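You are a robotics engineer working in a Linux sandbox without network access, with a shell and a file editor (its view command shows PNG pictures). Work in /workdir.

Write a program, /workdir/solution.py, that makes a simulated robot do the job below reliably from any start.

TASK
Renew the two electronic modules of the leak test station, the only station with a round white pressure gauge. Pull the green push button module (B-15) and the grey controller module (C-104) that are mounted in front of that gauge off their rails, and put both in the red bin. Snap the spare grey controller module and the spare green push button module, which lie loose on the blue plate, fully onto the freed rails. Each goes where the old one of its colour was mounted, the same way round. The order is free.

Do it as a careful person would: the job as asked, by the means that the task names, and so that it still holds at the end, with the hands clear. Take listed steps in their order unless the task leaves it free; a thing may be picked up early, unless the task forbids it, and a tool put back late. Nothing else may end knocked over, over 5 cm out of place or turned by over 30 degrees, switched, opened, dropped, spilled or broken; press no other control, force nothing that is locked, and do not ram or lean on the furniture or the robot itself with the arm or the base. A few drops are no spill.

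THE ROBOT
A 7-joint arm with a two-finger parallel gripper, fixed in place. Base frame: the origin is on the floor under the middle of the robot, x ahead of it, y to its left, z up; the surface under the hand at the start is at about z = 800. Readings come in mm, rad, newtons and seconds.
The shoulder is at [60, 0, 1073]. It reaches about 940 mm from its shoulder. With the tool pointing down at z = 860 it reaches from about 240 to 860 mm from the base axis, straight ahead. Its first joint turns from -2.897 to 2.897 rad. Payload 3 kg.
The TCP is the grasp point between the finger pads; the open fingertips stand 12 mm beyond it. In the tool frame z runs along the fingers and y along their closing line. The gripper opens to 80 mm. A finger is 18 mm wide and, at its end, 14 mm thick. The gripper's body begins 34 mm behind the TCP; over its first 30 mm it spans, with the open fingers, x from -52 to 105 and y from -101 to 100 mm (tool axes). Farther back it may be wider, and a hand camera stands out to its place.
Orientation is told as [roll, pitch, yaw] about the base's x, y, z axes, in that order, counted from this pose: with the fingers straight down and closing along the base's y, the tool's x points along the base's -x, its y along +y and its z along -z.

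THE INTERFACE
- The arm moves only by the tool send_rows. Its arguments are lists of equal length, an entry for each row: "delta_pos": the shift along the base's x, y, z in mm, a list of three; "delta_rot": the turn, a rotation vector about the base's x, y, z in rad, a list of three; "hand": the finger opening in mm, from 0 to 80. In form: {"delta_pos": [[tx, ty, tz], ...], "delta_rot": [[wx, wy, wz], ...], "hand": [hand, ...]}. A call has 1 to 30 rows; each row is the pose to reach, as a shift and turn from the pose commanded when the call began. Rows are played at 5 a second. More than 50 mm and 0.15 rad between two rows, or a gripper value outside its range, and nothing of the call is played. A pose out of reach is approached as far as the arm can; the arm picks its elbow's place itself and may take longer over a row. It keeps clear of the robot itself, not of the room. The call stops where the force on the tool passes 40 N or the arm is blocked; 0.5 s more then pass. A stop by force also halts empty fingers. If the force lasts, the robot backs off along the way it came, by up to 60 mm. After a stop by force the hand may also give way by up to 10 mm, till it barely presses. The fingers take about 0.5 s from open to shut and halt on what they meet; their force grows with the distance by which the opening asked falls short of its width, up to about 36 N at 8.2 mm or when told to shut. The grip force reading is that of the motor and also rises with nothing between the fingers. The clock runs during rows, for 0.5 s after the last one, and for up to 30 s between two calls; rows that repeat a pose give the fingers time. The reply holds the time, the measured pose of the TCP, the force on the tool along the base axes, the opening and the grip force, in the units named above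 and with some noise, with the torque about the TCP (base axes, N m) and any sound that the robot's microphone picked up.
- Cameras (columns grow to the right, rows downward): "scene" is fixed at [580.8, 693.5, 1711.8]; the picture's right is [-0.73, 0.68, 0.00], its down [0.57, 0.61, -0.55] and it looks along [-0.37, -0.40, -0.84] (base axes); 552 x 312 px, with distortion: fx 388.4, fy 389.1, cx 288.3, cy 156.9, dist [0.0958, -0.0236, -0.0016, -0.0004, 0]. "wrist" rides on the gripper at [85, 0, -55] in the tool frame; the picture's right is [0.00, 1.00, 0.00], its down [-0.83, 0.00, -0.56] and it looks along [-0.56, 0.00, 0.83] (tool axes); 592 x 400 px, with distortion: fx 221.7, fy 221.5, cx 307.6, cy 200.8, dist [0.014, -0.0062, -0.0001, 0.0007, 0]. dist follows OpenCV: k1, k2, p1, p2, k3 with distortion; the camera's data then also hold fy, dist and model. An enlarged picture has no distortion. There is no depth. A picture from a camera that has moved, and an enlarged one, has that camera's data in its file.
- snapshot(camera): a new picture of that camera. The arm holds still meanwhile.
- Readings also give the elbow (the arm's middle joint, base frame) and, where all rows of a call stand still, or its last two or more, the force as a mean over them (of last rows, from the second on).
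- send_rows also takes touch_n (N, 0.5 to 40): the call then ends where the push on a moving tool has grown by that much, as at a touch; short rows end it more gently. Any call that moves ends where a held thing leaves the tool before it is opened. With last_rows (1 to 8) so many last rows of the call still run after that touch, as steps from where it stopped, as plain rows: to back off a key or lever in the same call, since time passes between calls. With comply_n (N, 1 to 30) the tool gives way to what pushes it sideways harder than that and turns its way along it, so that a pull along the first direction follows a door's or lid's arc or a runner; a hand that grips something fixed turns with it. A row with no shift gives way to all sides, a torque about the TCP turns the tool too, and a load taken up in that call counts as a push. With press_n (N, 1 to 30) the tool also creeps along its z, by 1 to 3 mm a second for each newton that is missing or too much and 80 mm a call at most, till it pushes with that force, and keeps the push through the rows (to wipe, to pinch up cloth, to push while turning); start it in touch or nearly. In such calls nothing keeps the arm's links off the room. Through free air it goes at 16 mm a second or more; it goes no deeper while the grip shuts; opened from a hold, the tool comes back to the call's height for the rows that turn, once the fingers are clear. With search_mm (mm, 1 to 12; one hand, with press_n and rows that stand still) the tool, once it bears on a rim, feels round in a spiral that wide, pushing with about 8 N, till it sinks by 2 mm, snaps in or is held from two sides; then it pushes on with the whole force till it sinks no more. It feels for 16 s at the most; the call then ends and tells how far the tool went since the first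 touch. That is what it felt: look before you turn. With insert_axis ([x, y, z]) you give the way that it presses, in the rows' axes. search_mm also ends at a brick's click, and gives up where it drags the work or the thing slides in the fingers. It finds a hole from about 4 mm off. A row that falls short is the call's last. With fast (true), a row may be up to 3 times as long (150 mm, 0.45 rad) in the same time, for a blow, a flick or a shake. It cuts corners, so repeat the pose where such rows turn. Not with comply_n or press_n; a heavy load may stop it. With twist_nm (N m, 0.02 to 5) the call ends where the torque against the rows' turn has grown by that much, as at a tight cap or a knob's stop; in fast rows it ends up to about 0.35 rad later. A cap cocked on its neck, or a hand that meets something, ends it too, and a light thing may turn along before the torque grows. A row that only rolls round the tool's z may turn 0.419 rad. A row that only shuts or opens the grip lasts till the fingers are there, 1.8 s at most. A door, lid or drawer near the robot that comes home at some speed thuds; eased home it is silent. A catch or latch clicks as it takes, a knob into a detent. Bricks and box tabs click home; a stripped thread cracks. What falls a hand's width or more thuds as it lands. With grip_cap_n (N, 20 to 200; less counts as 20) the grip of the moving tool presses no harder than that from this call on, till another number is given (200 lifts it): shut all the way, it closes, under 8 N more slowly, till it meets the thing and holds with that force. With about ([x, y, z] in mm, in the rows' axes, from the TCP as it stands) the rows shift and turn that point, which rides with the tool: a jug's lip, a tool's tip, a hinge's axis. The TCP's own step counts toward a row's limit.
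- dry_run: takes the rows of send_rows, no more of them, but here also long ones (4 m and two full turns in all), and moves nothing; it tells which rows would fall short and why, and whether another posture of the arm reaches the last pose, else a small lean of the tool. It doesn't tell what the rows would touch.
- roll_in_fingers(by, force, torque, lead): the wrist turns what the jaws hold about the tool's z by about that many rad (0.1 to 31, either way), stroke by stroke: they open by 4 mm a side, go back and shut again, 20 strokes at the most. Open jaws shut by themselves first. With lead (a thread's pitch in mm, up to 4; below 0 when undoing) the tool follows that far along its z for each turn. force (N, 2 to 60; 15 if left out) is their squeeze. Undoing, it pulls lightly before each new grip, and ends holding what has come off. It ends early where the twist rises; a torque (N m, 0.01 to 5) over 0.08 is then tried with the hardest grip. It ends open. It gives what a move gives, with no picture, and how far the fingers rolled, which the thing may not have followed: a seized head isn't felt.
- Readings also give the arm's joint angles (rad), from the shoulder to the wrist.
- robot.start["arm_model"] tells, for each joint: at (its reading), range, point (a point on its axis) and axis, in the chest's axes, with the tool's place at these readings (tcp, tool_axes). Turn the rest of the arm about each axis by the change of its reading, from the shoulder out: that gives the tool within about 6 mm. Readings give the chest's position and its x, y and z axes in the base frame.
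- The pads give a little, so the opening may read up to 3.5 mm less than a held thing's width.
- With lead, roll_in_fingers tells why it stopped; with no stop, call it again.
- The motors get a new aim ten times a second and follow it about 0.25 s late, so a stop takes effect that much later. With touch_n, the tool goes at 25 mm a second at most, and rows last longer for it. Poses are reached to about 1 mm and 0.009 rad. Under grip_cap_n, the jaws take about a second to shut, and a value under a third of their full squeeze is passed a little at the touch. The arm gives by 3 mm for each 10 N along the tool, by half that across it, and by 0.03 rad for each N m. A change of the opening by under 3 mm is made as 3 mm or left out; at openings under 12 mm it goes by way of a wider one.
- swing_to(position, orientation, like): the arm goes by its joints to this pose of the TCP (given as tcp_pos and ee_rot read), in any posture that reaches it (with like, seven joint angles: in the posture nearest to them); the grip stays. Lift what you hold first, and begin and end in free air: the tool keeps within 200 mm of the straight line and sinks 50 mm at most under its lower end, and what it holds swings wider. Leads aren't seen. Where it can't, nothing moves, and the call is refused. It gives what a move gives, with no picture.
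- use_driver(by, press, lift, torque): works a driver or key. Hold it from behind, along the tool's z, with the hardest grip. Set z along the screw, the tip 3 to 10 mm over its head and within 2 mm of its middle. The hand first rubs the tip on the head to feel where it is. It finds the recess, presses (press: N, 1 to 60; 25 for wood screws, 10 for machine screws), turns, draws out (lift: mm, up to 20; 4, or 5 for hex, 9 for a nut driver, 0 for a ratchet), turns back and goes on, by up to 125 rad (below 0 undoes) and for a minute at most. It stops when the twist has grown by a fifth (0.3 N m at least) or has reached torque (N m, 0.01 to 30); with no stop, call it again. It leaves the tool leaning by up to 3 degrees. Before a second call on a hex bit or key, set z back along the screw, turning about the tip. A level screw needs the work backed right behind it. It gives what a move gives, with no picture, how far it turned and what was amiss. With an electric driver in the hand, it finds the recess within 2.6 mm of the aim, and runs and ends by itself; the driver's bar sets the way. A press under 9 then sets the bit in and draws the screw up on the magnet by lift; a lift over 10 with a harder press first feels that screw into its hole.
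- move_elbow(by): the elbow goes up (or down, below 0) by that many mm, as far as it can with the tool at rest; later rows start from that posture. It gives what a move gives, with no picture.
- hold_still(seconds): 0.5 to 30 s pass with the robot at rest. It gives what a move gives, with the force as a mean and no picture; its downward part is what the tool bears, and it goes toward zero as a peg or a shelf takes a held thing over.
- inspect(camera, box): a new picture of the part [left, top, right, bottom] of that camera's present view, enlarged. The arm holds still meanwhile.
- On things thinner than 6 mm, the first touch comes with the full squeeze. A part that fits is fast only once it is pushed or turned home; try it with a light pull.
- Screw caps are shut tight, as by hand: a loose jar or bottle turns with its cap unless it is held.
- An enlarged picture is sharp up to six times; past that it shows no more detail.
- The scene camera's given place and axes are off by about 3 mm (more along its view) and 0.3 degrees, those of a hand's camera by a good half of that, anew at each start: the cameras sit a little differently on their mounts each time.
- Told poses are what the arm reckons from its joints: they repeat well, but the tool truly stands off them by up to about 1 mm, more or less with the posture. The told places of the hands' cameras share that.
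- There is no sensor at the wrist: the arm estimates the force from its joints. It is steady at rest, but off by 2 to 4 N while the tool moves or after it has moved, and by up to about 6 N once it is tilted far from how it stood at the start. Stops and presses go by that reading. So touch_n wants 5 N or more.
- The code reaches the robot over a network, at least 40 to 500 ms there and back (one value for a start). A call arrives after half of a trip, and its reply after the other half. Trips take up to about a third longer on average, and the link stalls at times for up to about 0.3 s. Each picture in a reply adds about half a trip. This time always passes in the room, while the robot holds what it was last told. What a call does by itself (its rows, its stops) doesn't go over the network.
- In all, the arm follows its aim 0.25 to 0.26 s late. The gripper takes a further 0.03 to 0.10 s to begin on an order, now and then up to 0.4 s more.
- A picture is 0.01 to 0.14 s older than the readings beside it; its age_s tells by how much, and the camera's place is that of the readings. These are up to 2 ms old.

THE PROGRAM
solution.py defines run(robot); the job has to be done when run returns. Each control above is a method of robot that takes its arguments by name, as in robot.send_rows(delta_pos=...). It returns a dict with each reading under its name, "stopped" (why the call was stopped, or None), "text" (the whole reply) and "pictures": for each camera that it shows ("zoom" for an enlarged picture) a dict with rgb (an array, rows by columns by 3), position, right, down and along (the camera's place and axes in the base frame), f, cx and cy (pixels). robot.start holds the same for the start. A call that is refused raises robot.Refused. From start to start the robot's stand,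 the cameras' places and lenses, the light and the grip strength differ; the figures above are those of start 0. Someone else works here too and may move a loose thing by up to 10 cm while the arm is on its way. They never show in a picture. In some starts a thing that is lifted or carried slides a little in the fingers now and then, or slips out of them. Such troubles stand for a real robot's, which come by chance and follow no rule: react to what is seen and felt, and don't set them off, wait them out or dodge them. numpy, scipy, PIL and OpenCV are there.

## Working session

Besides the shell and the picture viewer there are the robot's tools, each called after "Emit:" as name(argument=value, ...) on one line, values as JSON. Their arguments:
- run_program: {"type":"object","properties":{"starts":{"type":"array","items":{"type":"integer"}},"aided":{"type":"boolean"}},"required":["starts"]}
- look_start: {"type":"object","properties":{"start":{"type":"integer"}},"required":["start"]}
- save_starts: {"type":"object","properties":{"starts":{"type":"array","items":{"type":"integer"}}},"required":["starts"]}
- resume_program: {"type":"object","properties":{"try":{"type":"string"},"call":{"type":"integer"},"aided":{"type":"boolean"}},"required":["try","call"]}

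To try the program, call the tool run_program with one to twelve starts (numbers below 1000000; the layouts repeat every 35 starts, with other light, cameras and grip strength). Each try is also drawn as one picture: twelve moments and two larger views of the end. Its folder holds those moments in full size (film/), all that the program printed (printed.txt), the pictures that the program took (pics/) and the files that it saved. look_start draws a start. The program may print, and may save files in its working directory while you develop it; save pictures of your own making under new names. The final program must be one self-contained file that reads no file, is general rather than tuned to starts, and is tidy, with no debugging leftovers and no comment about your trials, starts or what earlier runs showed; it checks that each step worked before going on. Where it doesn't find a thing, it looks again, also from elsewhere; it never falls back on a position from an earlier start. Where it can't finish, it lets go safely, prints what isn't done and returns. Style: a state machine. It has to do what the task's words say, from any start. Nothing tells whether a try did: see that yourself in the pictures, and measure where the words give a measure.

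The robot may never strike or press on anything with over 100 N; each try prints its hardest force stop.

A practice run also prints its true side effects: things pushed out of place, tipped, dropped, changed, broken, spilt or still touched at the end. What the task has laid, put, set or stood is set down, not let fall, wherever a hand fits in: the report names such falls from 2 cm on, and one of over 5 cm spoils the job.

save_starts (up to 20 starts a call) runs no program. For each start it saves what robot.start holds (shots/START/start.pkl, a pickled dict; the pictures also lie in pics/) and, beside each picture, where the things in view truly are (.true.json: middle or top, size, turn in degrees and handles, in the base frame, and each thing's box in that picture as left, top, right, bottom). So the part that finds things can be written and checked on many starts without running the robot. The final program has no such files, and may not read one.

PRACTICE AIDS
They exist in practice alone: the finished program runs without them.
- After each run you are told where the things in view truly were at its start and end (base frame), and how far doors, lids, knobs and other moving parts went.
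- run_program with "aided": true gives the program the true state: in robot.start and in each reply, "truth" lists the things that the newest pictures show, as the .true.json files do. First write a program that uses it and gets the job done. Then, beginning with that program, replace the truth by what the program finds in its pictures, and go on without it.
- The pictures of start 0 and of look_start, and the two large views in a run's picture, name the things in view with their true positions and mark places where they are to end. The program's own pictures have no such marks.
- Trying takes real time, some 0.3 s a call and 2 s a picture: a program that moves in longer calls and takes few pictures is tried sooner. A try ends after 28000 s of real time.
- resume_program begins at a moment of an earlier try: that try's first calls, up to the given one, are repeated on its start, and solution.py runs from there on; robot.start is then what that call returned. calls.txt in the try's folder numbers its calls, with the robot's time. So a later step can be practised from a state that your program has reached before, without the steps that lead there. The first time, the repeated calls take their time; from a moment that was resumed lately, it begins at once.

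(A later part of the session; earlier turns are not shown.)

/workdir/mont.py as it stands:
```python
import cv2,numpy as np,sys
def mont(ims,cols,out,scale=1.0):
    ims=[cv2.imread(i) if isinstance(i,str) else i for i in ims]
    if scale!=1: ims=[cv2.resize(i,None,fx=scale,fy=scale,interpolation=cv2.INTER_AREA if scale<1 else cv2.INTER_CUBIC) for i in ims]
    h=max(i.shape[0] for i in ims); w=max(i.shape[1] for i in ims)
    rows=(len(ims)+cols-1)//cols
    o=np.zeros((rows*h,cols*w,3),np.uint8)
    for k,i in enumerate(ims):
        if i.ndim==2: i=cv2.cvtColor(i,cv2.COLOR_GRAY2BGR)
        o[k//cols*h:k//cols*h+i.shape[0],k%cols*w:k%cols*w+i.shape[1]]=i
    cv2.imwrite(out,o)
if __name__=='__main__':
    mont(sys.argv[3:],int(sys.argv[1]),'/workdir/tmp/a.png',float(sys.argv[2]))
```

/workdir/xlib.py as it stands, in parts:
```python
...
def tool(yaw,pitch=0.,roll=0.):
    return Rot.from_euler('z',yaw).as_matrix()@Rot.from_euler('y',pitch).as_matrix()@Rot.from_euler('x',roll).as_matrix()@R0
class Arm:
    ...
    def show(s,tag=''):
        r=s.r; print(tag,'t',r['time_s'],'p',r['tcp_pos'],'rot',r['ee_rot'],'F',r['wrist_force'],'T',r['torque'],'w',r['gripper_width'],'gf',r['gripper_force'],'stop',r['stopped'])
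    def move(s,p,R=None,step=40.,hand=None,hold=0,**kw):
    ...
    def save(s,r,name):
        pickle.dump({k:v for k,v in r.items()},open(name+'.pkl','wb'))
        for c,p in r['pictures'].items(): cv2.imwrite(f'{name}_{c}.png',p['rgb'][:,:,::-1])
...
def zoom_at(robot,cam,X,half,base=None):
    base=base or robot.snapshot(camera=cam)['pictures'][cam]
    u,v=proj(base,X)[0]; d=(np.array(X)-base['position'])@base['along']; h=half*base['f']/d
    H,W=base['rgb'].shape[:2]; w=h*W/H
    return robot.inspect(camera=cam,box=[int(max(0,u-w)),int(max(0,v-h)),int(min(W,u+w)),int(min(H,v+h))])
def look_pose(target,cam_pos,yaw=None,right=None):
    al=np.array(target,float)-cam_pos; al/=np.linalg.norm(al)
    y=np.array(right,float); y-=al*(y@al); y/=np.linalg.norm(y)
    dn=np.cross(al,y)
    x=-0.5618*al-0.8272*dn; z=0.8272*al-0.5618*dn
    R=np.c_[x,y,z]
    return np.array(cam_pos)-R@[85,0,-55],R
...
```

Emit:
run_program(starts=[2], aided=true)

```text
start 2: the program ran to its end; ended at 73 s after 48 calls; force stops 0; side effects: buttons1 is still touched; picture: runs/006_start2/film.png
truly, at the start (base frame, mm): push button module middle [692.0, 108.0, 901.0], turned -90.0 degrees; reject bin middle [425.0, -180.0, 862.0], turned 180.0 degrees; leak test controller rail middle [673.0, 200.0, 878.0], turned -90.0 degrees; controller module middle [667.0, 200.0, 917.0], turned -90.0 degrees; spare run switch middle [446.0, 165.0, 887.0], turned to 0.0 degrees (shut 0.0, open 70.0); controller module middle [447.0, 180.0, 841.0], turned -90.0 degrees; spare start button middle [441.0, 63.0, 843.0], slid to -0.0 (shut 0.0, open 3.0); spare stop button middle [441.0, 40.0, 843.0], slid to -0.0 (shut 0.0, open 3.0); leak test data plug middle [628.0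, 248.0, 917.0], turned -90.0 degrees; leak test run switch middle [666.0, 185.0, 963.0], turned to 70.0 degrees (shut 0.0, open 70.0); push button module middle [450.0, 40.0, 825.0], turned -90.0 degrees; leak test data cable middle [589.0, 234.0, 847.0]; leak test start button middle [683.0, 131.0, 920.0], slid to -0.0 (shut 0.0, open 3.0); leak test stop button middle [683.0, 108.0, 920.0], slid to -0.0 (shut 0.0, open 3.0)
truly, at the end (base frame, mm): leak test button rail middle [695.0, 108.0, 878.0], turned -90.0 degrees; push button module middle [691.0, 108.0, 1061.0], turned -90.0 degrees; reject bin middle [425.0, -180.0, 862.0], turned 180.0 degrees; leak test controller rail middle [673.0, 200.0, 878.0], turned -90.0 degrees; controller module middle [426.0, -168.0, 845.0], turned 180.0 degrees; leak test stop button middle [683.0, 108.0, 1080.0], slid to -0.0 (shut 0.0, open 3.0); leak test start button middle [683.0, 131.0, 1080.0], slid to -0.0 (shut 0.0, open 3.0); valve lead middle [813.0, 109.0, 939.0]; switch lead middle [886.0, 54.0, 993.0]; gauging data plug middle [668.0, -58.0, 917.0], turned -90.0 degrees; leak test data plug middle [628.0, 248.0, 917.0], turned -90.0 degrees; gauging run switch middle [706.0, -121.0, 963.0], turned to 70.0 degrees (shut 0.0, open 70.0); controller module middle [707.0, -106.0, 917.0], turned -90.0 degrees; gauging data cable middle [596.0, -45.0, 855.0]; leak test data cable middle [589.0, 234.0, 847.0]; gauging start button middle [706.0, -171.0, 920.0], slid to -0.0 (shut 0.0, open 3.0)
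truly, parts that move: spare run switch turns from 0 (shut) to 70 (open) degrees: 0 at the start, 0 to 0 on the way, 0 at the end; spare start button slides from 0 (shut) to 3 (open) mm: -0 at the start, -0 to -0 on the way, -0 at the end; spare stop button slides from 0 (shut) to 3 (open) mm: -0 at the start, -0 to -0 on the way, -0 at the end; leak test run switch turns from 0 (shut) to 70 (open) degrees: 70 at the start, 70 to 70 on the way, 70 at the end; leak test start button slides from 0 (shut) to 3 (open) mm: -0 at the start, -0 to -0 on the way, -0 at the end; leak test stop button slides from 0 (shut) to 3 (open) mm: -0 at the start, -0 to -0 on the way, -0 at the end; test ram slides from 0 (shut) to 36 (open) mm: -0 at the start, -0 to -0 on the way, -0 at the end; gauging run switch turns from 0 (shut) to 70 (open) degrees: 70 at the start, 70 to 70 on the way, 70 at the end
6.0, 73.0, 49.0] [876.0, 926.0]
    leak test controller rail [673.0, 200.0, 878.0] -90.0 0 [70.0, 41.0, 8.0] [874.0, 882.0]
    controller module [426.0, -168.0, 845.0] 180.0 0 [70.0, 70.0, 82.0] [804.0, 885.0]
    controller module [447.0, 180.0, 841.0] -90.0 0 [70.0, 70.0, 82.0] [800.0, 881.0]
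 t 50.7 p [692.8, 100.1, 949.7] rot [0.0, -0.002, 1.571] F [-0.5, 1.2, -0.9] T [0.0, 0.04, 0.11] w 79.8 gf 0.1 stop None
down t 53.8 p [691.7, 99.7, 900.1] rot [0.0, -0.002, 1.571] F [1.4, 0.1, 0.3] T [0.08, 0.23, -0.04] w 79.8 gf 0.1 stop None
grip t 56.4 p [691.6, 99.7, 900.2] rot [0.0, -0.002, 1.571] F [1.2, -0.1, 0.0] T [0.14, 0.17, -0.04] w 70.6 gf 31.1 stop None
pull t 57.8 p [691.6, 99.7, 900.2] rot [0.002, -0.002, 1.571] F [2.2, 0.1, -5.4] T [0.12, 0.1, -0.11] w 70.6 gf 31.2 stop None
pull t 59.2 p [691.6, 99.8, 900.3] rot [0.002, 0.0, 1.571] F [2.0, 0.0, -10.7] T [0.1, 0.23, -0.09] w 70.6 gf 30.9 stop None
pull t 60.5 p [691.6, 100.1, 901.9] rot [0.003, 0.002, 1.571] F [1.0, -0.6, -12.5] T [0.05, 0.23, -0.2] w 70.6 gf 31.4 stop None
pull t 61.9 p [691.7, 100.0, 908.3] rot [-0.002, -0.002, 1.571] F [2.0, 0.1, -1.1] T [0.2, 0.25, -0.17] w 70.6 gf 30.9 stop None
pull t 63.2 p [691.4, 99.8, 909.9] rot [0.0, -0.002, 1.571] F [1.0, -0.1, -1.5] T [0.14, 0.07, -0.08] w 70.6 gf 30.5 stop None
pull t 64.6 p [691.4, 99.8, 911.5] rot [0.0, -0.002, 1.571] F [1.4, 0.0, -1.8] T [0.18, 0.14, -0.06] w 70.6 gf 31.1 stop None
pull t 66.0 p [691.1, 99.7, 914.2] rot [0.0, -0.002, 1.571] F [0.5, 0.7, -1.7] T [0.12, 0.09, 0.09] w 70.6 gf 31.3 stop None
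pull t 67.3 p [691.3, 99.8, 915.8] rot [0.0, -0.002, 1.571] F [0.8, 0.3, -2.6] T [0.07, 0.03, -0.07] w 70.6 gf 31.2 stop None
pull t 68.7 p [691.5, 99.7, 918.1] rot [0.0, -0.002, 1.571] F [0.5, 1.0, -3.1] T [0.1, 0.13, -0.15] w 70.6 gf 31.2 stop None
pull t 70.1 p [691.5, 99.9, 919.6] rot [0.0, -0.002, 1.571] F [0.0, 0.3, -3.7] T [0.21, 0.06, 0.0] w 70.6 gf 30.8 stop None
 t 72.4 p [691.3, 99.8, 1059.7] rot [0.002, 0.0, 1.571] F [-0.1, 1.3, -2.3] T [0.15, 0.25, 0.06] w 70.6 gf 31.2 stop None
    leak test button rail [695.0, 108.0, 878.0] -90.0 0 [84.0, 41.0, 8.0] [874.0, 882.0]
    push button module [692.0, 108.0, 1061.0] -90.0 0 [86.0, 73.0, 49.0] [1036.0, 1085.0]
    leak test controller rail [673.0, 200.0, 878.0] -90.0 0 [70.0, 41.0, 8.0] [874.0, 882.0]
    controller module [426.0, -168.0, 845.0] 180.0 0 [70.0, 70.0, 82.0] [804.0, 885.0]
    controller module [707.0, -106.0, 917.0] -90.0 0 [70.0, 70.0, 82.0] [876.0, 958.0]
```

```bash
cd /workdir/runs/006_start2; head -90 printed.txt | grep -v -E '^(chest|elbow|joint|time_s|tcp_pos|ee_rot|wrist_force|torque|gripper)' | cut -c1-170; python3 ../../mont.py 3 1 a0_wrist.png a1_wrist.png a3_wrist.png a6_wrist.png a7_zoom.png a9_wrist.png
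```

```text
 t 5.0 p [669.8, 200.0, 985.2] rot [0.0, 0.002, 1.571] F [1.5, 0.1, 1.8] T [0.16, 0.09, 0.14] w 80.1 gf 0.0 stop None
down t 8.4 p [669.7, 200.4, 942.0] rot [0.0, 0.002, 1.573] F [-1.0, 0.2, 1.0] T [0.27, -0.15, 0.03] w 80.1 gf 0.2 stop None
grip t 11.0 p [669.7, 200.4, 941.8] rot [-0.007, -0.007, 1.571] F [3.3, -0.1, 0.5] T [0.27, -0.26, 0.33] w 63.8 gf 30.7 stop None
mean force: [2.44, 0.03, 0.56]
pull t 12.3 p [669.7, 200.4, 941.8] rot [-0.007, -0.007, 1.571] F [0.5, -0.2, -4.3] T [0.34, -0.31, 0.37] w 63.8 gf 30.9 stop None
pull t 13.7 p [669.9, 200.4, 941.9] rot [-0.005, -0.007, 1.571] F [1.0, -0.2, -10.2] T [0.37, -0.27, 0.32] w 63.8 gf 30.9 stop None
pull t 15.1 p [669.9, 200.4, 942.3] rot [-0.005, -0.005, 1.571] F [3.6, 0.1, -15.2] T [0.26, -0.28, 0.13] w 63.8 gf 31.1 stop None
pull t 16.4 p [669.2, 200.8, 949.8] rot [-0.003, -0.007, 1.569] F [0.0, -0.7, -2.0] T [0.19, 0.03, 0.0] w 63.8 gf 31.1 stop None
pull t 17.8 p [669.5, 200.6, 950.7] rot [-0.002, -0.005, 1.569] F [-0.1, -0.8, -3.9] T [0.2, 0.31, 0.13] w 63.8 gf 30.7 stop None
pull t 19.1 p [669.4, 200.7, 953.1] rot [-0.002, -0.005, 1.569] F [0.6, -0.9, -4.2] T [0.15, 0.14, -0.04] w 63.8 gf 30.4 stop None
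pull t 20.6 p [669.6, 200.9, 955.4] rot [-0.002, -0.005, 1.569] F [0.2, -0.6, -4.2] T [0.21, 0.11, 0.05] w 63.8 gf 31.2 stop None
pull t 22.0 p [669.5, 201.0, 957.0] rot [-0.002, -0.005, 1.569] F [-0.3, -0.7, -3.9] T [0.17, -0.02, 0.08] w 63.8 gf 31.3 stop None
pull t 23.3 p [669.5, 200.8, 959.3] rot [-0.002, -0.005, 1.569] F [0.2, -0.3, -3.6] T [0.16, 0.29, 0.01] w 63.8 gf 31.2 stop None
pull t 24.7 p [669.6, 200.8, 961.1] rot [-0.002, -0.005, 1.569] F [0.1, 0.1, -3.4] T [0.22, 0.1, 0.08] w 63.8 gf 30.7 stop None
    push button module [692.0, 108.0, 901.0] -90.0 0 [86.0, 73.0, 49.0] [876.0, 926.0]
    controller module [667.0, 201.0, 936.0] -90.0 0 [70.0, 70.0, 82.0] [895.0, 977.0]
    controller module [447.0, 180.0, 841.0] -90.0 0 [70.0, 70.0, 82.0] [800.0, 881.0]
    push button module [450.0, 40.0, 825.0] -90.0 0 [86.0, 73.0, 49.0] [800.0, 849.0]
 t 26.9 p [669.0, 199.8, 1061.1] rot [0.005, 0.002, 1.571] F [1.3, 1.2, -3.0] T [0.13, 0.39, 0.07] w 63.8 gf 30.8 stop None
    push button module [692.0, 108.0, 901.0] -90.0 0 [86.0, 73.0, 49.0] [876.0, 926.0]
    controller module [666.0, 200.0, 1036.0] -90.0 1 [70.0, 70.0, 82.0] [995.0, 1078.0]
    controller module [447.0, 180.0, 841.0] -90.0 0 [70.0, 70.0, 82.0] [800.0, 881.0]
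    controller module [707.0, -106.0, 917.0] -90.0 0 [70.0, 70.0, 82.0] [876.0, 958.0]
 t 30.4 p [425.1, -180.3, 1059.4] rot [-0.003, 0.002, -0.005] F [0.9, 1.0, -3.2] T [0.16, 0.25, -0.05] w 63.8 gf 31.3 stop None
    push button module [692.0, 108.0, 901.0] -90.0 0 [86.0, 73.0, 49.0] [876.0, 926.0]
    controller module [425.0, -178.0, 1035.0] 180.0 0 [70.0, 70.0, 82.0] [994.0, 1076.0]
    push button module [450.0, 40.0, 825.0] -90.0 0 [86.0, 73.0, 49.0] [800.0, 849.0]
    controller module [707.0, -106.0, 917.0] -90.0 0 [70.0, 70.0, 82.0] [876.0, 958.0]
    push button module [714.0, -194.0, 901.0] -90.0 0 [86.0, 73.0, 49.0] [876.0, 926.0]
 t 32.2 p [425.1, -170.2, 960.9] rot [-0.003, -0.004, 0.007] F [1.6, 0.2, -1.2] T [0.22, 0.14, 0.07] w 63.8 gf 31.2 stop None
bin t 37.0 p [425.5, -170.7, 870.0] rot [-0.004, -0.002, -0.002] F [0.3, 0.0, -1.5] T [0.19, -0.05, -0.08] w 63.8 gf 30.6 stop stopped in row 11: the force on the tool ch
stopped in row 11: the force on the tool changed by as much as was asked; the commanded pose now lies on the row's line, as far along as the tool got
    push button module [692.0, 108.0, 901.0] -90.0 0 [86.0, 73.0, 49.0] [876.0, 926.0]
    controller module [426.0, -168.0, 845.0] 180.0 0 [70.0, 70.0, 82.0] [804.0, 886.0]
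    push button module [450.0, 40.0, 825.0] -90.0 0 [86.0, 73.0, 49.0] [800.0, 849.0]
    push button module [714.0, -194.0, 901.0] -90.0 0 [86.0, 73.0, 49.0] [876.0, 926.0]
    controller module [707.0, -106.0, 917.0] -90.0 0 [70.0, 70.0, 82.0] [876.0, 958.0]
 t 39.1 p [425.3, -169.5, 869.8] rot [0.005, -0.002, -0.001] F [-0.6, 0.2, -0.8] T [0.1, -0.12, -0.02] w 79.8 gf 0.1 stop None
mean force: [-0.54, 0.2, -0.91]
 t 40.9 p [424.2, -170.8, 1059.9] rot [-0.005, 0.002, -0.004] F [-0.6, -1.1, -1.4] T [0.25, -0.02, 0.08] w 79.8 gf 0.0 stop None
    push button module [692.0, 108.0, 901.0] -90.0 0 [86.0, 73.0, 49.0] [876.0, 926.0]
    reject bin [425.0, -180.0, 862.0] 180.0 0 [150.0, 235.0, 125.0] [800.0, 925.0]
    controller module [426.0, -168.0, 845.0] 180.0 0 [70.0, 70.0, 82.0] [804.0, 885.0]
    push button module [450.0, 40.0, 825.0] -90.0 0 [86.0, 73.0, 49.0] [800.0, 849.0]
    controller module [707.0, -106.0, 917.0] -90.0 0 [70.0, 70.0, 82.0] [876.0, 958.0]
    push button module [714.0, -194.0, 901.0] -90.0 0 [86.0, 73.0, 49.0] [876.0, 926.0]
    leak test button rail [695.0, 108.0, 878.0] -90.0 0 [84.0, 41.0, 8.0] [874.0, 882.0]
    push button module [692.0, 108.0, 901.0] -90.0 0 [86.0, 73.0, 49.0] [876.0, 926.0]
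    leak test controller rail [673.0, 200.0, 878.0] -90.0 0 [70.0, 41.0, 8.0] [874.0, 882.0]
    controller module [426.0, -168.0, 845.0] 180.0 0 [70.0, 70.0, 82.0] [804.0, 885.0]
    controller module [447.0, 180.0, 841.0] -90.0 0 [70.0, 70.0, 82.0] [800.0, 881.0]
 t 50.7 p [692.8, 100.1, 949.7] rot [0.0, -0.002, 1.571] F [-0.5, 1.2, -0.9] T [0.0, 0.04, 0.11] w 79.8 gf 0.1 stop None
down t 53.8 p [691.7, 99.7, 900.1] rot [0.0, -0.002, 1.571] F [1.4, 0.1, 0.3] T [0.08, 0.23, -0.04] w 79.8 gf 0.1 stop None
grip t 56.4 p [691.6, 99.7, 900.2] rot [0.0, -0.002, 1.571] F [1.2, -0.1, 0.0] T [0.14, 0.17, -0.04] w 70.6 gf 31.1 stop None
```

View /workdir/tmp/a.png

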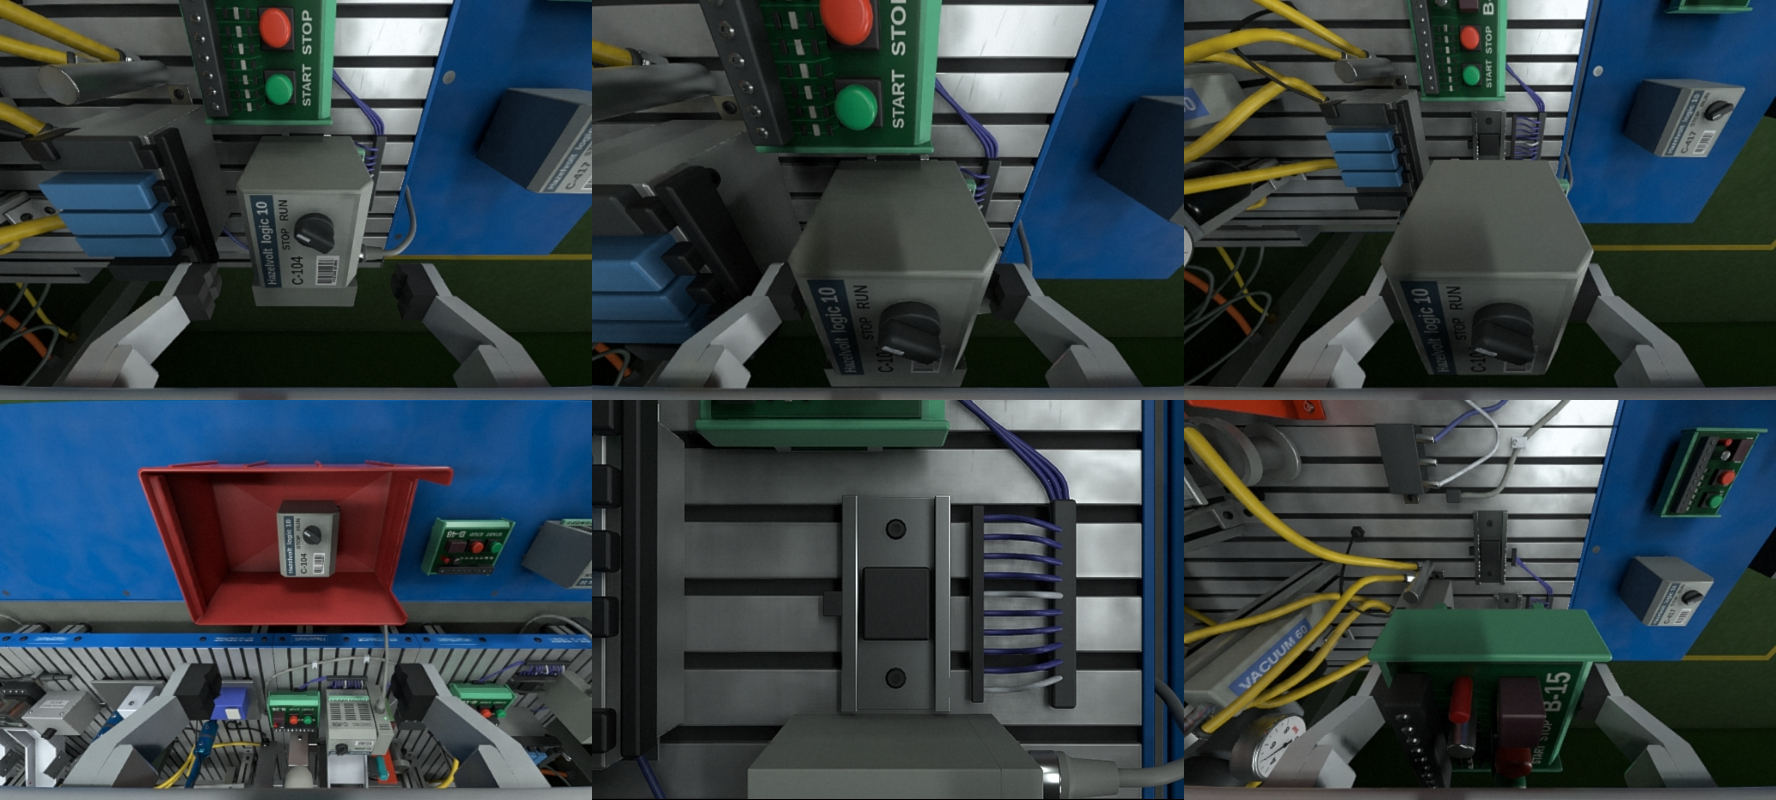

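```bash
cd /workdir; cat >> xlib.py <<'EOF'
def tr(r,names=('module',),near=None):
    for t in r.get('truth',[]):
        if any(n in t['name'] for n in names) and (near is None or np.linalg.norm(np.array(t['centre'][:2])-near[:2])<60): print('   ',t['name'],t['centre'],t.get('yaw'),t.get('tilt'),t.get('foot_top_z'))
def extra(r):
    L=[l for l in r['text'].split('\n') if not l.startswith(('chest','elbow','joint','time_s','tcp_pos','ee_rot','wrist_force','torque','gripper','mean force'))]
    if L: print('      >>',L)
EOF
cat > solution.py <<'EOF'
import sys; sys.path.insert(0,'/workdir')
from xlib import *
def run(robot):
    a=Arm(robot); R=tool(np.pi/2); a.hand=0
    for dx,dy,dyaw in [(0,0,0),(2,0,0),(0,2,0),(0,-4,0),(-4,0,0),(0,0,0.06)]:
        print('=====',dx,dy,dyaw)
        R=tool(np.pi/2+dyaw)
        a.move([691.6+dx,99.7+dy,925],R,hold=2); a.move([691.6+dx,99.7+dy,916],R,hold=2); a.show()
        a.move([691.6+dx,99.7+dy,895],R,step=3,touch_n=6); a.show('touch'); extra(a.r)
        for i in range(7):
            a.r=robot.send_rows(delta_pos=[[0,0,-1.5]]*2,delta_rot=[[0,0,0]]*2,hand=[0]*2); print('  push',a.r['tcp_pos'],a.r['wrist_force'],a.r['torque']); extra(a.r)
            if a.r['wrist_force'][2]>28: break
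        r=robot.snapshot(camera='wrist'); tr(r,near=a.p)
        a.r=robot.send_rows(delta_pos=[[0,0,2*i] for i in range(1,16)],delta_rot=[[0,0,0]]*15,hand=[0]*15); a.show('up'); extra(a.r)
EOF
```

```text
(no output)
```

Emit:
resume_program(try="006_start2", call=48, aided=true)

```text
start 2: the program ran to its end; ended at 175 s after 72 calls; force stops 0; side effects: buttons1 is still touched; picture: runs/007_start2/film.png
truly, at the start (base frame, mm): push button module middle [692.0, 108.0, 901.0], turned -90.0 degrees; reject bin middle [425.0, -180.0, 862.0], turned 180.0 degrees; leak test controller rail middle [673.0, 200.0, 878.0], turned -90.0 degrees; controller module middle [667.0, 200.0, 917.0], turned -90.0 degrees; spare run switch middle [446.0, 165.0, 887.0], turned to 0.0 degrees (shut 0.0, open 70.0); controller module middle [447.0, 180.0, 841.0], turned -90.0 degrees; spare start button middle [441.0, 63.0, 843.0], slid to -0.0 (shut 0.0, open 3.0); spare stop button middle [441.0, 40.0, 843.0], slid to -0.0 (shut 0.0, open 3.0); leak test data plug middle [628.0, 248.0, 917.0], turned -90.0 degrees; leak test run switch middle [666.0, 185.0, 963.0], turned to 70.0 degrees (shut 0.0, open 70.0); push button module middle [450.0, 40.0, 825.0], turned -90.0 degrees; leak test data cable middle [589.0, 234.0, 847.0]; leak test start button middle [683.0, 131.0, 920.0], slid to -0.0 (shut 0.0, open 3.0); leak test stop button middle [683.0, 108.0, 920.0], slid to -0.0 (shut 0.0, open 3.0)
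truly, at the end (base frame, mm): leak test button rail middle [695.0, 108.0, 878.0], turned -90.0 degrees; push button module middle [692.0, 108.0, 928.0], turned -86.0 degrees; reject bin middle [425.0, -180.0, 862.0], turned 180.0 degrees; leak test controller rail middle [673.0, 200.0, 878.0], turned -90.0 degrees; controller module middle [426.0, -168.0, 845.0], turned 180.0 degrees; leak test stop button middle [683.0, 107.0, 946.0], slid to -0.0 (shut 0.0, open 3.0); leak test start button middle [682.0, 130.0, 946.0], slid to -0.0 (shut 0.0, open 3.0); valve lead middle [813.0, 109.0, 939.0]; gauging data plug middle [668.0, -58.0, 917.0], turned -90.0 degrees; leak test data plug middle [628.0, 248.0, 917.0], turned -90.0 degrees; leak test data cable middle [589.0, 234.0, 847.0]; gauging data cable middle [596.0, -45.0, 855.0]; controller module middle [707.0, -106.0, 917.0], turned -90.0 degrees; gauging run switch middle [706.0, -121.0, 963.0], turned to 70.0 degrees (shut 0.0, open 70.0); spare run switch middle [446.0, 165.0, 887.0], turned to 0.0 degrees (shut 0.0, open 70.0); controller module middle [447.0, 180.0, 841.0], turned -90.0 degrees
truly, parts that move: spare run switch turns from 0 (shut) to 70 (open) degrees: 0 at the start, 0 to 0 on the way, 0 at the end; spare start button slides from 0 (shut) to 3 (open) mm: -0 at the start, -0 to -0 on the way, -0 at the end; spare stop button slides from 0 (shut) to 3 (open) mm: -0 at the start, -0 to -0 on the way, -0 at the end; leak test run switch turns from 0 (shut) to 70 (open) degrees: 70 at the start, 70 to 70 on the way, 70 at the end; leak test start button slides from 0 (shut) to 3 (open) mm: -0 at the start, -0 to -0 on the way, -0 at the end; leak test stop button slides from 0 (shut)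 to 3 (open) mm: -0 at the start, -0 to -0 on the way, -0 at the end; test ram slides from 0 (shut) to 36 (open) mm: -0 at the start, -0 to -0 on the way, -0 at the end; gauging run switch turns from 0 (shut) to 70 (open) degrees: 70 at the start, 70 to 70 on the way, 70 at the end
] F [-0.1, 0.6, -2.8] T [0.07, -0.06, -0.07] w 70.6 gf 31.7 stop None
===== -4 0 0
 t 144.2 p [688.0, 100.0, 916.0] rot [0.0, 0.0, 1.571] F [-0.4, 0.7, -0.6] T [0.04, 0.18, 0.07] w 70.6 gf 31.1 stop None
touch t 146.3 p [687.5, 99.7, 905.5] rot [0.0, 0.0, 1.571] F [-0.4, 0.7, 0.4] T [0.17, 0.05, 0.04] w 70.6 gf 30.9 stop stopped in row 7: the force on the tool changed by as much as was asked; the commanded pose now lies on the row's line, as far along as the tool got
      >> ["stopped in row 7: the force on the tool changed by as much as was asked; the commanded pose now lies on the row's line, as far along as the tool got"]
  push [687.6, 99.7, 905.4] [-0.3, 0.6, 2.5] [0.15, 0.03, 0.06]
  push [687.6, 99.7, 905.4] [-2.1, 0.3, 6.3] [0.16, 0.0, 0.03]
  push [687.6, 99.7, 905.4] [-3.1, 0.0, 8.3] [0.18, -0.01, 0.04]
  push [687.6, 99.7, 905.3] [-5.0, -0.1, 11.8] [0.15, -0.02, 0.04]
  push [687.7, 99.7, 905.3] [-5.6, -0.4, 13.6] [0.17, -0.04, 0.03]
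  push [687.8, 99.7, 905.2] [-4.7, -0.6, 15.8] [0.14, 0.0, 0.0]
  push [687.8, 99.7, 905.1] [-5.7, -1.0, 18.1] [0.15, 0.0, 0.0]
    push button module [688.0, 108.0, 906.0] -90.0 1 [881.0, 931.0]
up t 158.6 p [687.5, 99.3, 925.1] rot [0.0, 0.0, 1.571] F [0.6, 0.7, -3.7] T [0.16, 0.16, 0.02] w 70.6 gf 31.2 stop None
===== 0 0 0.06
 t 161.3 p [691.9, 99.4, 915.8] rot [0.0, 0.0, 1.63] F [1.2, 1.3, -1.0] T [0.27, 0.16, 0.06] w 70.6 gf 31.2 stop None
touch t 163.1 p [691.9, 99.5, 907.4] rot [-0.008, -0.002, 1.63] F [0.3, 0.3, -1.3] T [0.12, 0.19, -0.17] w 70.6 gf 31.0 stop stopped in row 5: the force on the tool changed by as much as was asked; the commanded pose now lies on the row's line, as far along as the tool got
      >> ["stopped in row 5: the force on the tool changed by as much as was asked; the commanded pose now lies on the row's line, as far along as the tool got"]
  push [690.9, 99.2, 906.6] [-3.4, 0.4, 1.3] [0.03, 0.04, -0.04]
  push [691.4, 99.5, 906.3] [-2.8, 0.5, 2.0] [0.06, 0.02, -0.1]
  push [691.4, 99.5, 906.3] [-2.6, 0.3, 5.2] [0.06, 0.1, -0.11]
  push [691.4, 99.5, 906.3] [-3.8, -0.1, 7.7] [0.06, 0.11, -0.12]
  push [691.2, 99.4, 905.6] [-4.4, 0.1, 10.0] [0.1, 0.07, -0.25]
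  push [691.6, 99.6, 905.5] [-5.4, 1.3, 12.3] [0.09, -0.15, -0.78]
  push [691.6, 99.6, 905.5] [-6.8, 0.2, 15.7] [0.15, 0.12, -0.73]
    push button module [691.0, 108.0, 906.0] -88.0 0 [881.0, 931.0]
up t 175.3 p [692.0, 100.1, 926.8] rot [-0.004, -0.001, 1.635] F [0.4, 0.5, -1.8] T [0.11, 0.02, -0.03] w 70.6 gf 30.7 stop None
```

```bash
cd /workdir/runs/007_start2; head -58 printed.txt | grep -v ">> \[\"stopped" | cut -c1-130
```

```text
===== 0 0 0
 t 76.2 p [691.9, 100.0, 915.9] rot [0.002, 0.009, 1.562] F [-0.4, -0.1, 0.0] T [0.35, 0.04, 0.04] w 70.6 gf 30.3 stop None
touch t 78.2 p [691.3, 100.2, 904.6] rot [-0.002, -0.002, 1.571] F [-0.4, -0.4, 0.5] T [0.32, -0.06, -0.04] w 70.6 gf 31.3 stop st
  push [691.4, 100.2, 904.6] [-1.1, -0.6, 3.0] [0.38, 0.02, -0.02]
  push [691.4, 100.2, 904.6] [-1.5, -0.7, 5.3] [0.34, 0.0, -0.03]
  push [691.3, 100.2, 904.4] [-3.1, -1.0, 8.7] [0.38, -0.01, -0.03]
  push [691.6, 100.0, 903.6] [-6.2, -0.8, 10.4] [0.37, 0.06, -0.06]
  push [691.5, 100.0, 903.2] [-4.0, -1.0, 12.4] [0.26, 0.0, 0.01]
  push [691.4, 100.3, 902.5] [-8.1, -0.8, 14.7] [0.44, 0.06, 0.02]
  push [691.5, 100.5, 900.0] [-6.3, -0.6, 11.4] [0.21, 0.21, 0.01]
      >> ['heard: snap']
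    push button module [692.0, 108.0, 901.0] -90.0 0 [876.0, 926.0]
up t 90.3 p [691.8, 99.7, 924.6] rot [0.0, 0.0, 1.571] F [-0.2, 0.4, -2.6] T [0.26, 0.19, -0.03] w 70.6 gf 30.7 stop None
      >> ['heard: pop']
===== 2 0 0
 t 93.1 p [693.0, 99.9, 915.7] rot [0.0, 0.0, 1.571] F [0.6, 0.1, -0.5] T [0.2, 0.25, -0.15] w 70.6 gf 31.1 stop None
touch t 95.1 p [694.2, 99.7, 905.5] rot [0.0, 0.0, 1.571] F [0.5, -0.4, 1.3] T [0.1, 0.07, 0.12] w 70.6 gf 31.1 stop stopped in ro
  push [694.3, 99.8, 905.5] [1.0, -0.6, 2.2] [0.19, 0.06, 0.12]
  push [694.1, 99.9, 905.5] [1.8, 0.7, 5.2] [-0.07, 0.09, 0.26]
  push [694.4, 100.0, 905.5] [-0.5, 0.6, 8.9] [-0.3, 0.31, 0.13]
  push [694.4, 100.0, 905.5] [0.4, 0.5, 11.6] [-0.05, 0.29, 0.18]
  push [694.4, 100.0, 905.5] [-0.1, 0.2, 13.5] [-0.1, 0.32, 0.21]
  push [694.4, 100.0, 905.4] [-1.0, 0.0, 17.1] [-0.07, 0.41, 0.17]
  push [694.5, 100.0, 905.4] [-1.5, 0.0, 19.1] [-0.02, 0.46, 0.22]
    push button module [695.0, 108.0, 906.0] -90.0 0 [881.0, 931.0]
up t 107.3 p [693.6, 100.2, 924.3] rot [0.0, 0.0, 1.571] F [-0.4, 0.2, -4.4] T [0.3, 0.22, 0.02] w 70.6 gf 30.7 stop None
===== 0 2 0
 t 110.1 p [691.7, 101.5, 916.4] rot [0.0, 0.0, 1.571] F [0.1, 0.0, -0.7] T [0.06, 0.07, -0.16] w 70.6 gf 31.4 stop None
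touch t 112.1 p [692.0, 101.5, 905.5] rot [0.0, 0.0, 1.571] F [-1.5, 1.4, 1.2] T [0.25, -0.15, 0.05] w 70.6 gf 31.2 stop stopped i
  push [692.1, 101.5, 905.4] [-1.2, 1.3, 3.4] [0.27, -0.18, 0.03]
  push [692.0, 101.5, 905.4] [-2.9, 1.1, 7.1] [0.28, -0.21, 0.02]
  push [692.0, 101.5, 905.4] [-3.5, 1.0, 9.0] [0.3, -0.22, 0.04]
  push [692.0, 101.5, 905.3] [-5.2, 0.6, 12.7] [0.3, -0.25, 0.02]
  push [692.1, 101.5, 905.3] [-5.9, 0.6, 14.6] [0.28, -0.23, 0.02]
  push [692.1, 101.5, 905.3] [-6.8, 0.4, 16.6] [0.27, -0.23, 0.03]
  push [692.0, 101.5, 905.3] [-8.4, 0.3, 20.2] [0.28, -0.22, 0.01]
    push button module [692.0, 110.0, 906.0] -90.0 1 [881.0, 931.0]
up t 124.3 p [691.5, 101.6, 924.8] rot [0.0, 0.0, 1.571] F [-0.1, 1.3, -4.0] T [-0.08, 0.07, -0.14] w 70.6 gf 31.3 stop None
===== 0 -4 0
 t 127.1 p [691.0, 96.0, 916.2] rot [0.0, 0.0, 1.573] F [0.9, -0.9, -1.4] T [0.29, 0.06, 0.09] w 70.6 gf 31.5 stop None
touch t 129.2 p [691.4, 95.6, 905.4] rot [0.0, 0.0, 1.571] F [0.4, -0.5, -0.3] T [0.09, -0.02, -0.02] w 70.6 gf 30.7 stop stopped 
  push [691.4, 95.6, 905.3] [0.7, -0.3, 1.5] [0.11, -0.07, -0.02]
  push [691.4, 95.6, 905.2] [-1.0, -0.5, 5.4] [0.17, -0.09, 0.01]
  push [691.4, 95.6, 905.2] [-1.8, -0.4, 7.3] [0.19, -0.13, 0.01]
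  push [691.4, 95.5, 905.1] [-3.6, -0.9, 11.0] [0.24, -0.15, 0.04]
  push [691.5, 95.5, 905.1] [-4.3, -0.9, 12.8] [0.25, -0.17, 0.05]
  push [691.6, 95.5, 905.0] [-5.5, -1.1, 14.6] [0.27, -0.17, 0.05]
  push [691.7, 95.5, 904.9] [-7.4, -1.4, 18.4] [0.32, -0.23, 0.07]
    push button module [692.0, 104.0, 906.0] -90.0 1 [880.0, 932.0]
up t 141.5 p [691.4, 95.5, 924.7] rot [0.0, 0.0, 1.571] F [-0.1, 0.6, -2.8] T [0.07, -0.06, -0.07] w 70.6 gf 31.7 stop None
===== -4 0 0
 t 144.2 p [688.0, 100.0, 916.0] rot [0.0, 0.0, 1.571] F [-0.4, 0.7, -0.6] T [0.04, 0.18, 0.07] w 70.6 gf 31.1 stop None
touch t 146.3 p [687.5, 99.7, 905.5] rot [0.0, 0.0, 1.571] F [-0.4, 0.7, 0.4] T [0.17, 0.05, 0.04] w 70.6 gf 30.9 stop stopped in 
```

```bash
cd /workdir; cat > solution.py <<'EOF'
import sys; sys.path.insert(0,'/workdir')
from xlib import *
def run(robot):
    a=Arm(robot); R=tool(np.pi/2); a.hand=0
    for dx,dy,dyaw in [(0,0,0),(2,0,0),(0,2,0),(0,-3,0),(-2,2,0),(1,1,0.02),(1,-1,-0.035)]:
        print('=====',dx,dy,dyaw)
        R=tool(np.pi/2+dyaw)
        a.move([691.6+dx,99.7+dy,925],R,hold=2); a.move([691.6+dx,99.7+dy,909],R,hold=2); a.show()
        a.r=robot.send_rows(delta_pos=[[0,0,0]]*10,delta_rot=[[0,0,0]]*10,hand=[0]*10,press_n=28,search_mm=5); a.show('search'); extra(a.r)
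        r=robot.snapshot(camera='wrist'); tr(r,near=a.p)
        a.r=robot.send_rows(delta_pos=[[0,0,2*i] for i in range(1,16)],delta_rot=[[0,0,0]]*15,hand=[0]*15); a.show('up'); extra(a.r)
EOF
```

```text
(no output)
```

Emit:
resume_program(try="006_start2", call=48, aided=true)

```text
start 2: the program ran to its end; ended at 177 s after 35 calls; force stops 1, the hardest at 40 N; side effects: buttons1 is still touched; picture: runs/008_start2/film.png
truly, at the start (base frame, mm): push button module middle [692.0, 108.0, 901.0], turned -90.0 degrees; reject bin middle [425.0, -180.0, 862.0], turned 180.0 degrees; leak test controller rail middle [673.0, 200.0, 878.0], turned -90.0 degrees; controller module middle [667.0, 200.0, 917.0], turned -90.0 degrees; spare run switch middle [446.0, 165.0, 887.0], turned to 0.0 degrees (shut 0.0, open 70.0); controller module middle [447.0, 180.0, 841.0], turned -90.0 degrees; spare start button middle [441.0, 63.0, 843.0], slid to -0.0 (shut 0.0, open 3.0); spare stop button middle [441.0, 40.0, 843.0], slid to -0.0 (shut 0.0, open 3.0); leak test data plug middle [628.0, 248.0, 917.0], turned -90.0 degrees; leak test run switch middle [666.0, 185.0, 963.0], turned to 70.0 degrees (shut 0.0, open 70.0); push button module middle [450.0, 40.0, 825.0], turned -90.0 degrees; leak test data cable middle [589.0, 234.0, 847.0]; leak test start button middle [683.0, 131.0, 920.0], slid to -0.0 (shut 0.0, open 3.0); leak test stop button middle [683.0, 108.0, 920.0], slid to -0.0 (shut 0.0, open 3.0)
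truly, at the end (base frame, mm): leak test button rail middle [695.0, 108.0, 878.0], turned -90.0 degrees; push button module middle [691.0, 109.0, 930.0], turned -90.0 degrees; reject bin middle [425.0, -180.0, 862.0], turned 180.0 degrees; leak test controller rail middle [673.0, 200.0, 878.0], turned -90.0 degrees; controller module middle [426.0, -168.0, 845.0], turned 180.0 degrees; leak test stop button middle [682.0, 109.0, 949.0], slid to -0.0 (shut 0.0, open 3.0); leak test start button middle [682.0, 132.0, 949.0], slid to -0.0 (shut 0.0, open 3.0); valve lead middle [813.0, 109.0, 939.0]; leak test data plug middle [628.0, 248.0, 917.0], turned -90.0 degrees; gauging data plug middle [668.0, -58.0, 917.0], turned -90.0 degrees; leak test data cable middle [589.0, 234.0, 847.0]; gauging data cable middle [596.0, -45.0, 855.0]; controller module middle [707.0, -106.0, 917.0], turned -90.0 degrees; gauging run switch middle [706.0, -121.0, 963.0], turned to 70.0 degrees (shut 0.0, open 70.0); controller module middle [447.0, 180.0, 841.0], turned -90.0 degrees; push button module middle [450.0, 40.0, 825.0], turned -90.0 degrees
truly, parts that move: spare run switch turns from 0 (shut) to 70 (open) degrees: 0 at the start, 0 to 0 on the way, 0 at the end; spare start button slides from 0 (shut) to 3 (open) mm: -0 at the start, -0 to -0 on the way, -0 at the end; spare stop button slides from 0 (shut) to 3 (open) mm: -0 at the start, -0 to -0 on the way, -0 at the end; leak test run switch turns from 0 (shut) to 70 (open) degrees: 70 at the start, 70 to 70 on the way, 70 at the end; leak test start button slides from 0 (shut) to 3 (open) mm: -0 at the start, -0 to -0 on the way, -0 at the end; leak test stop button slides from 0 (shut) to 3 (open) mm: -0 at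 the start, -0 to -0 on the way, -0 at the end; gauging run switch turns from 0 (shut) to 70 (open) degrees: 70 at the start, 70 to 70 on the way, 70 at the end; gauging start button slides from 0 (shut) to 3 (open) mm: -0 at the start, -0 to -0 on the way, -0 at the end
ch t 146.4 p [691.5, 100.2, 899.0] rot [0.005, -0.071, 1.573] F [-0.1, 1.7, 1.7] T [0.39, 0.11, -0.01] w 70.6 gf 30.8 stop stopped in row 10: it sank and bears again, or is held from two sides; the commanded pose is now the measured one
      >> ['the tool went since the first touch: [0.4, -1.1, -6.1]', 'heard: snap', 'stops so far: 1, the hardest at 40 N', 'stopped in row 10: it sank and bears again, or is held from two sides; the commanded pose is now the measured one']
    push button module [692.0, 108.0, 901.0] -90.0 0 [876.0, 926.0]
up t 150.5 p [691.6, 99.7, 928.6] rot [0.003, -0.07, 1.574] F [-0.6, -0.2, -4.0] T [0.22, 0.03, -0.01] w 70.6 gf 31.3 stop None
      >> ['heard: pop', 'stops so far: 1, the hardest at 40 N']
===== 1 1 0.02
 t 153.2 p [691.8, 101.0, 909.5] rot [-0.002, 0.0, 1.589] F [-0.8, 0.3, -1.1] T [0.21, -0.14, 0.05] w 70.6 gf 31.0 stop None
search t 157.3 p [691.4, 100.6, 899.0] rot [0.0, -0.05, 1.573] F [0.7, 1.8, -0.3] T [-0.01, 0.06, 0.08] w 70.6 gf 31.4 stop stopped in row 10: it sank and bears again, or is held from two sides; the commanded pose is now the measured one
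      >> ['the tool went since the first touch: [-0.3, -0.8, -6.7]', 'heard: snap', 'stops so far: 1, the hardest at 40 N', 'stopped in row 10: it sank and bears again, or is held from two sides; the commanded pose is now the measured one']
    push button module [691.0, 108.0, 901.0] -90.0 0 [876.0, 926.0]
up t 161.4 p [691.7, 100.5, 928.9] rot [-0.004, -0.049, 1.571] F [-0.6, 1.2, -2.4] T [-0.1, -0.15, 0.01] w 70.6 gf 30.5 stop None
      >> ['heard: pop', 'stops so far: 1, the hardest at 40 N']
===== 1 -1 -0.035
 t 164.1 p [692.3, 98.6, 908.8] rot [0.0, 0.002, 1.536] F [0.8, 1.0, -0.1] T [-0.06, 0.05, -0.12] w 70.6 gf 31.2 stop None
search t 172.7 p [691.2, 101.3, 899.2] rot [-0.016, -0.005, 1.566] F [1.4, -0.6, 1.9] T [0.1, 0.09, 0.18] w 70.6 gf 30.5 stop stopped in row 10: it sank and bears again, or is held from two sides; the commanded pose is now the measured one
      >> ['the tool went since the first touch: [-1.6, 2.8, -7.2]', 'heard: snap', 'stops so far: 1, the hardest at 40 N', 'stopped in row 10: it sank and bears again, or is held from two sides; the commanded pose is now the measured one']
    push button module [691.0, 109.0, 901.0] -90.0 1 [876.0, 926.0]
up t 176.8 p [691.1, 101.0, 928.5] rot [-0.019, -0.007, 1.564] F [1.0, -0.3, -3.1] T [0.31, 0.21, -0.1] w 70.6 gf 31.0 stop None
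      >> ['heard: pop', 'stops so far: 1, the hardest at 40 N']
```

```bash
cd /workdir/runs/008_start2; cat printed.txt | cut -c1-330 | sed 's/ stop .*//' | head -34
```

```text
===== 0 0 0
 t 76.2 p [691.5, 99.3, 908.6] rot [0.0, 0.009, 1.571] F [-0.9, -0.1, -0.8] T [0.18, -0.1, 0.05] w 70.6 gf 31.3
search t 84.8 p [690.8, 99.7, 900.2] rot [-0.031, -0.003, 1.567] F [1.8, 0.2, 1.3] T [0.24, 0.17, 0.09] w 70.8 gf 30.1
      >> ['the tool went since the first touch: [-0.7, 0.2, -4.6]', 'heard: snap', 'stopped in row 10: it sank and bears again, or is held from two sides; the commanded pose is now the measured one']
    push button module [691.0, 108.0, 901.0] -90.0 2 [875.0, 927.0]
up t 89.0 p [691.3, 99.8, 929.7] rot [-0.035, -0.005, 1.564] F [0.7, 0.1, -2.6] T [0.35, 0.18, -0.15] w 70.8 gf 30.9
      >> ['heard: pop']
===== 2 0 0
 t 91.7 p [694.1, 99.6, 908.8] rot [-0.002, 0.0, 1.573] F [1.3, -0.5, -1.5] T [0.26, -0.03, 0.11] w 70.8 gf 31.2
search t 95.3 p [695.8, 100.5, 905.4] rot [-0.005, -0.007, 1.567] F [-1.9, 0.0, 0.5] T [0.23, -0.11, 0.06] w 70.8 gf 30.6
      >> ['the tool went since the first touch: [1.5, 0.8, 0.0]', 'stops so far: 1, the hardest at 40 N', 'stopped in row 10: the force on the tool passed its limit at 40 N (the readings are from after the stop); the commanded pose is now the measured one']
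    push button module [696.0, 109.0, 906.0] -90.0 0 [881.0, 931.0]
up t 99.4 p [696.4, 100.7, 932.4] rot [0.002, 0.007, 1.567] F [-0.7, -2.1, -10.8] T [-0.13, 0.36, -0.05] w 70.8 gf 31.0
      >> ['stops so far: 1, the hardest at 40 N']
===== 0 2 0
 t 102.1 p [691.7, 101.9, 909.3] rot [-0.002, -0.004, 1.576] F [0.3, 0.7, 0.2] T [0.43, 0.05, -0.06] w 70.6 gf 31.0
search t 113.6 p [691.5, 101.4, 899.6] rot [0.0, -0.129, 1.572] F [0.2, -0.1, 2.3] T [0.4, 0.1, -0.12] w 70.6 gf 30.9
      >> ['the tool went since the first touch: [-0.5, -0.4, -9.3]', 'heard: snap', 'stops so far: 1, the hardest at 40 N', 'stopped in row 10: it sank and bears again, or is held from two sides; the commanded pose is now the measured one']
    push button module [692.0, 109.0, 901.0] -90.0 0 [876.0, 926.0]
up t 117.8 p [692.0, 101.4, 929.5] rot [-0.002, -0.127, 1.575] F [1.3, 1.2, -3.1] T [0.21, 0.21, -0.07] w 70.6 gf 31.1
      >> ['heard: pop', 'stops so far: 1, the hardest at 40 N']
===== 0 -3 0
 t 120.5 p [691.7, 96.5, 908.5] rot [0.002, -0.002, 1.57] F [0.5, 0.7, -1.9] T [0.05, 0.04, 0.0] w 70.6 gf 31.0
search t 135.4 p [689.1, 93.0, 902.2] rot [-0.12, -0.108, 1.585] F [-2.7, 0.0, 0.8] T [0.07, 0.32, 0.02] w 70.6 gf 31.1
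      >> ['the tool went since the first touch: [-2.8, -3.7, -4.9]', 'stops so far: 1, the hardest at 40 N', 'stopped in row 10: it sank and bears again, or is held from two sides; the commanded pose is now the measured one']
    push button module [689.0, 101.0, 904.0] -90.0 7 [874.0, 933.0]
up t 139.6 p [689.3, 93.1, 931.5] rot [-0.122, -0.107, 1.585] F [0.5, -0.2, -2.0] T [0.19, 0.03, 0.02] w 70.6 gf 31.2
      >> ['stops so far: 1, the hardest at 40 N']
===== -2 2 0
 t 142.5 p [689.9, 101.1, 908.9] rot [-0.005, -0.004, 1.576] F [-0.8, 0.0, -1.0] T [0.27, -0.02, -0.09] w 70.6 gf 30.9
search t 146.4 p [691.5, 100.2, 899.0] rot [0.005, -0.071, 1.573] F [-0.1, 1.7, 1.7] T [0.39, 0.11, -0.01] w 70.6 gf 30.8
      >> ['the tool went since the first touch: [0.4, -1.1, -6.1]', 'heard: snap', 'stops so far: 1, the hardest at 40 N', 'stopped in row 10: it sank and bears again, or is held from two sides; the commanded pose is now the measured one']
    push button module [692.0, 108.0, 901.0] -90.0 0 [876.0, 926.0]
up t 150.5 p [691.6, 99.7, 928.6] rot [0.003, -0.07, 1.574] F [-0.6, -0.2, -4.0] T [0.22, 0.03, -0.01] w 70.6 gf 31.3
```

```bash
cd /workdir; cat > solution.py <<'EOF'
import sys; sys.path.insert(0,'/workdir')
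from xlib import *
def run(robot):
    a=Arm(robot)
    a.move([450,100,1150],tool(0))
    V=[([425,-180,880],[425,-180,1250],[0,1,0],110),([425,-180,870],[400,60,1130],[-1,0,0],110),([425,-180,870],[250,-180,1150],[0,1,0],110),([850,100,1000],[450,100,1250],[0,1,0],300),([850,100,1000],[500,300,1250],[0.4,1,0],300),([600,100,880],[560,100,1300],[0,1,0],None)]
    for n,(tg,cp,rt,h) in enumerate(V):
        p,R=look_pose(tg,np.array(cp,float),right=rt); print(p)
        a.move([p[0],p[1],max(p[2],1060)],R); a.move(p,R,hold=2)
        r=zoom_at(robot,'wrist',tg,h) if h else robot.snapshot(camera='wrist'); a.save(r,f'c{n}')
EOF
```

```text
(no output)
```

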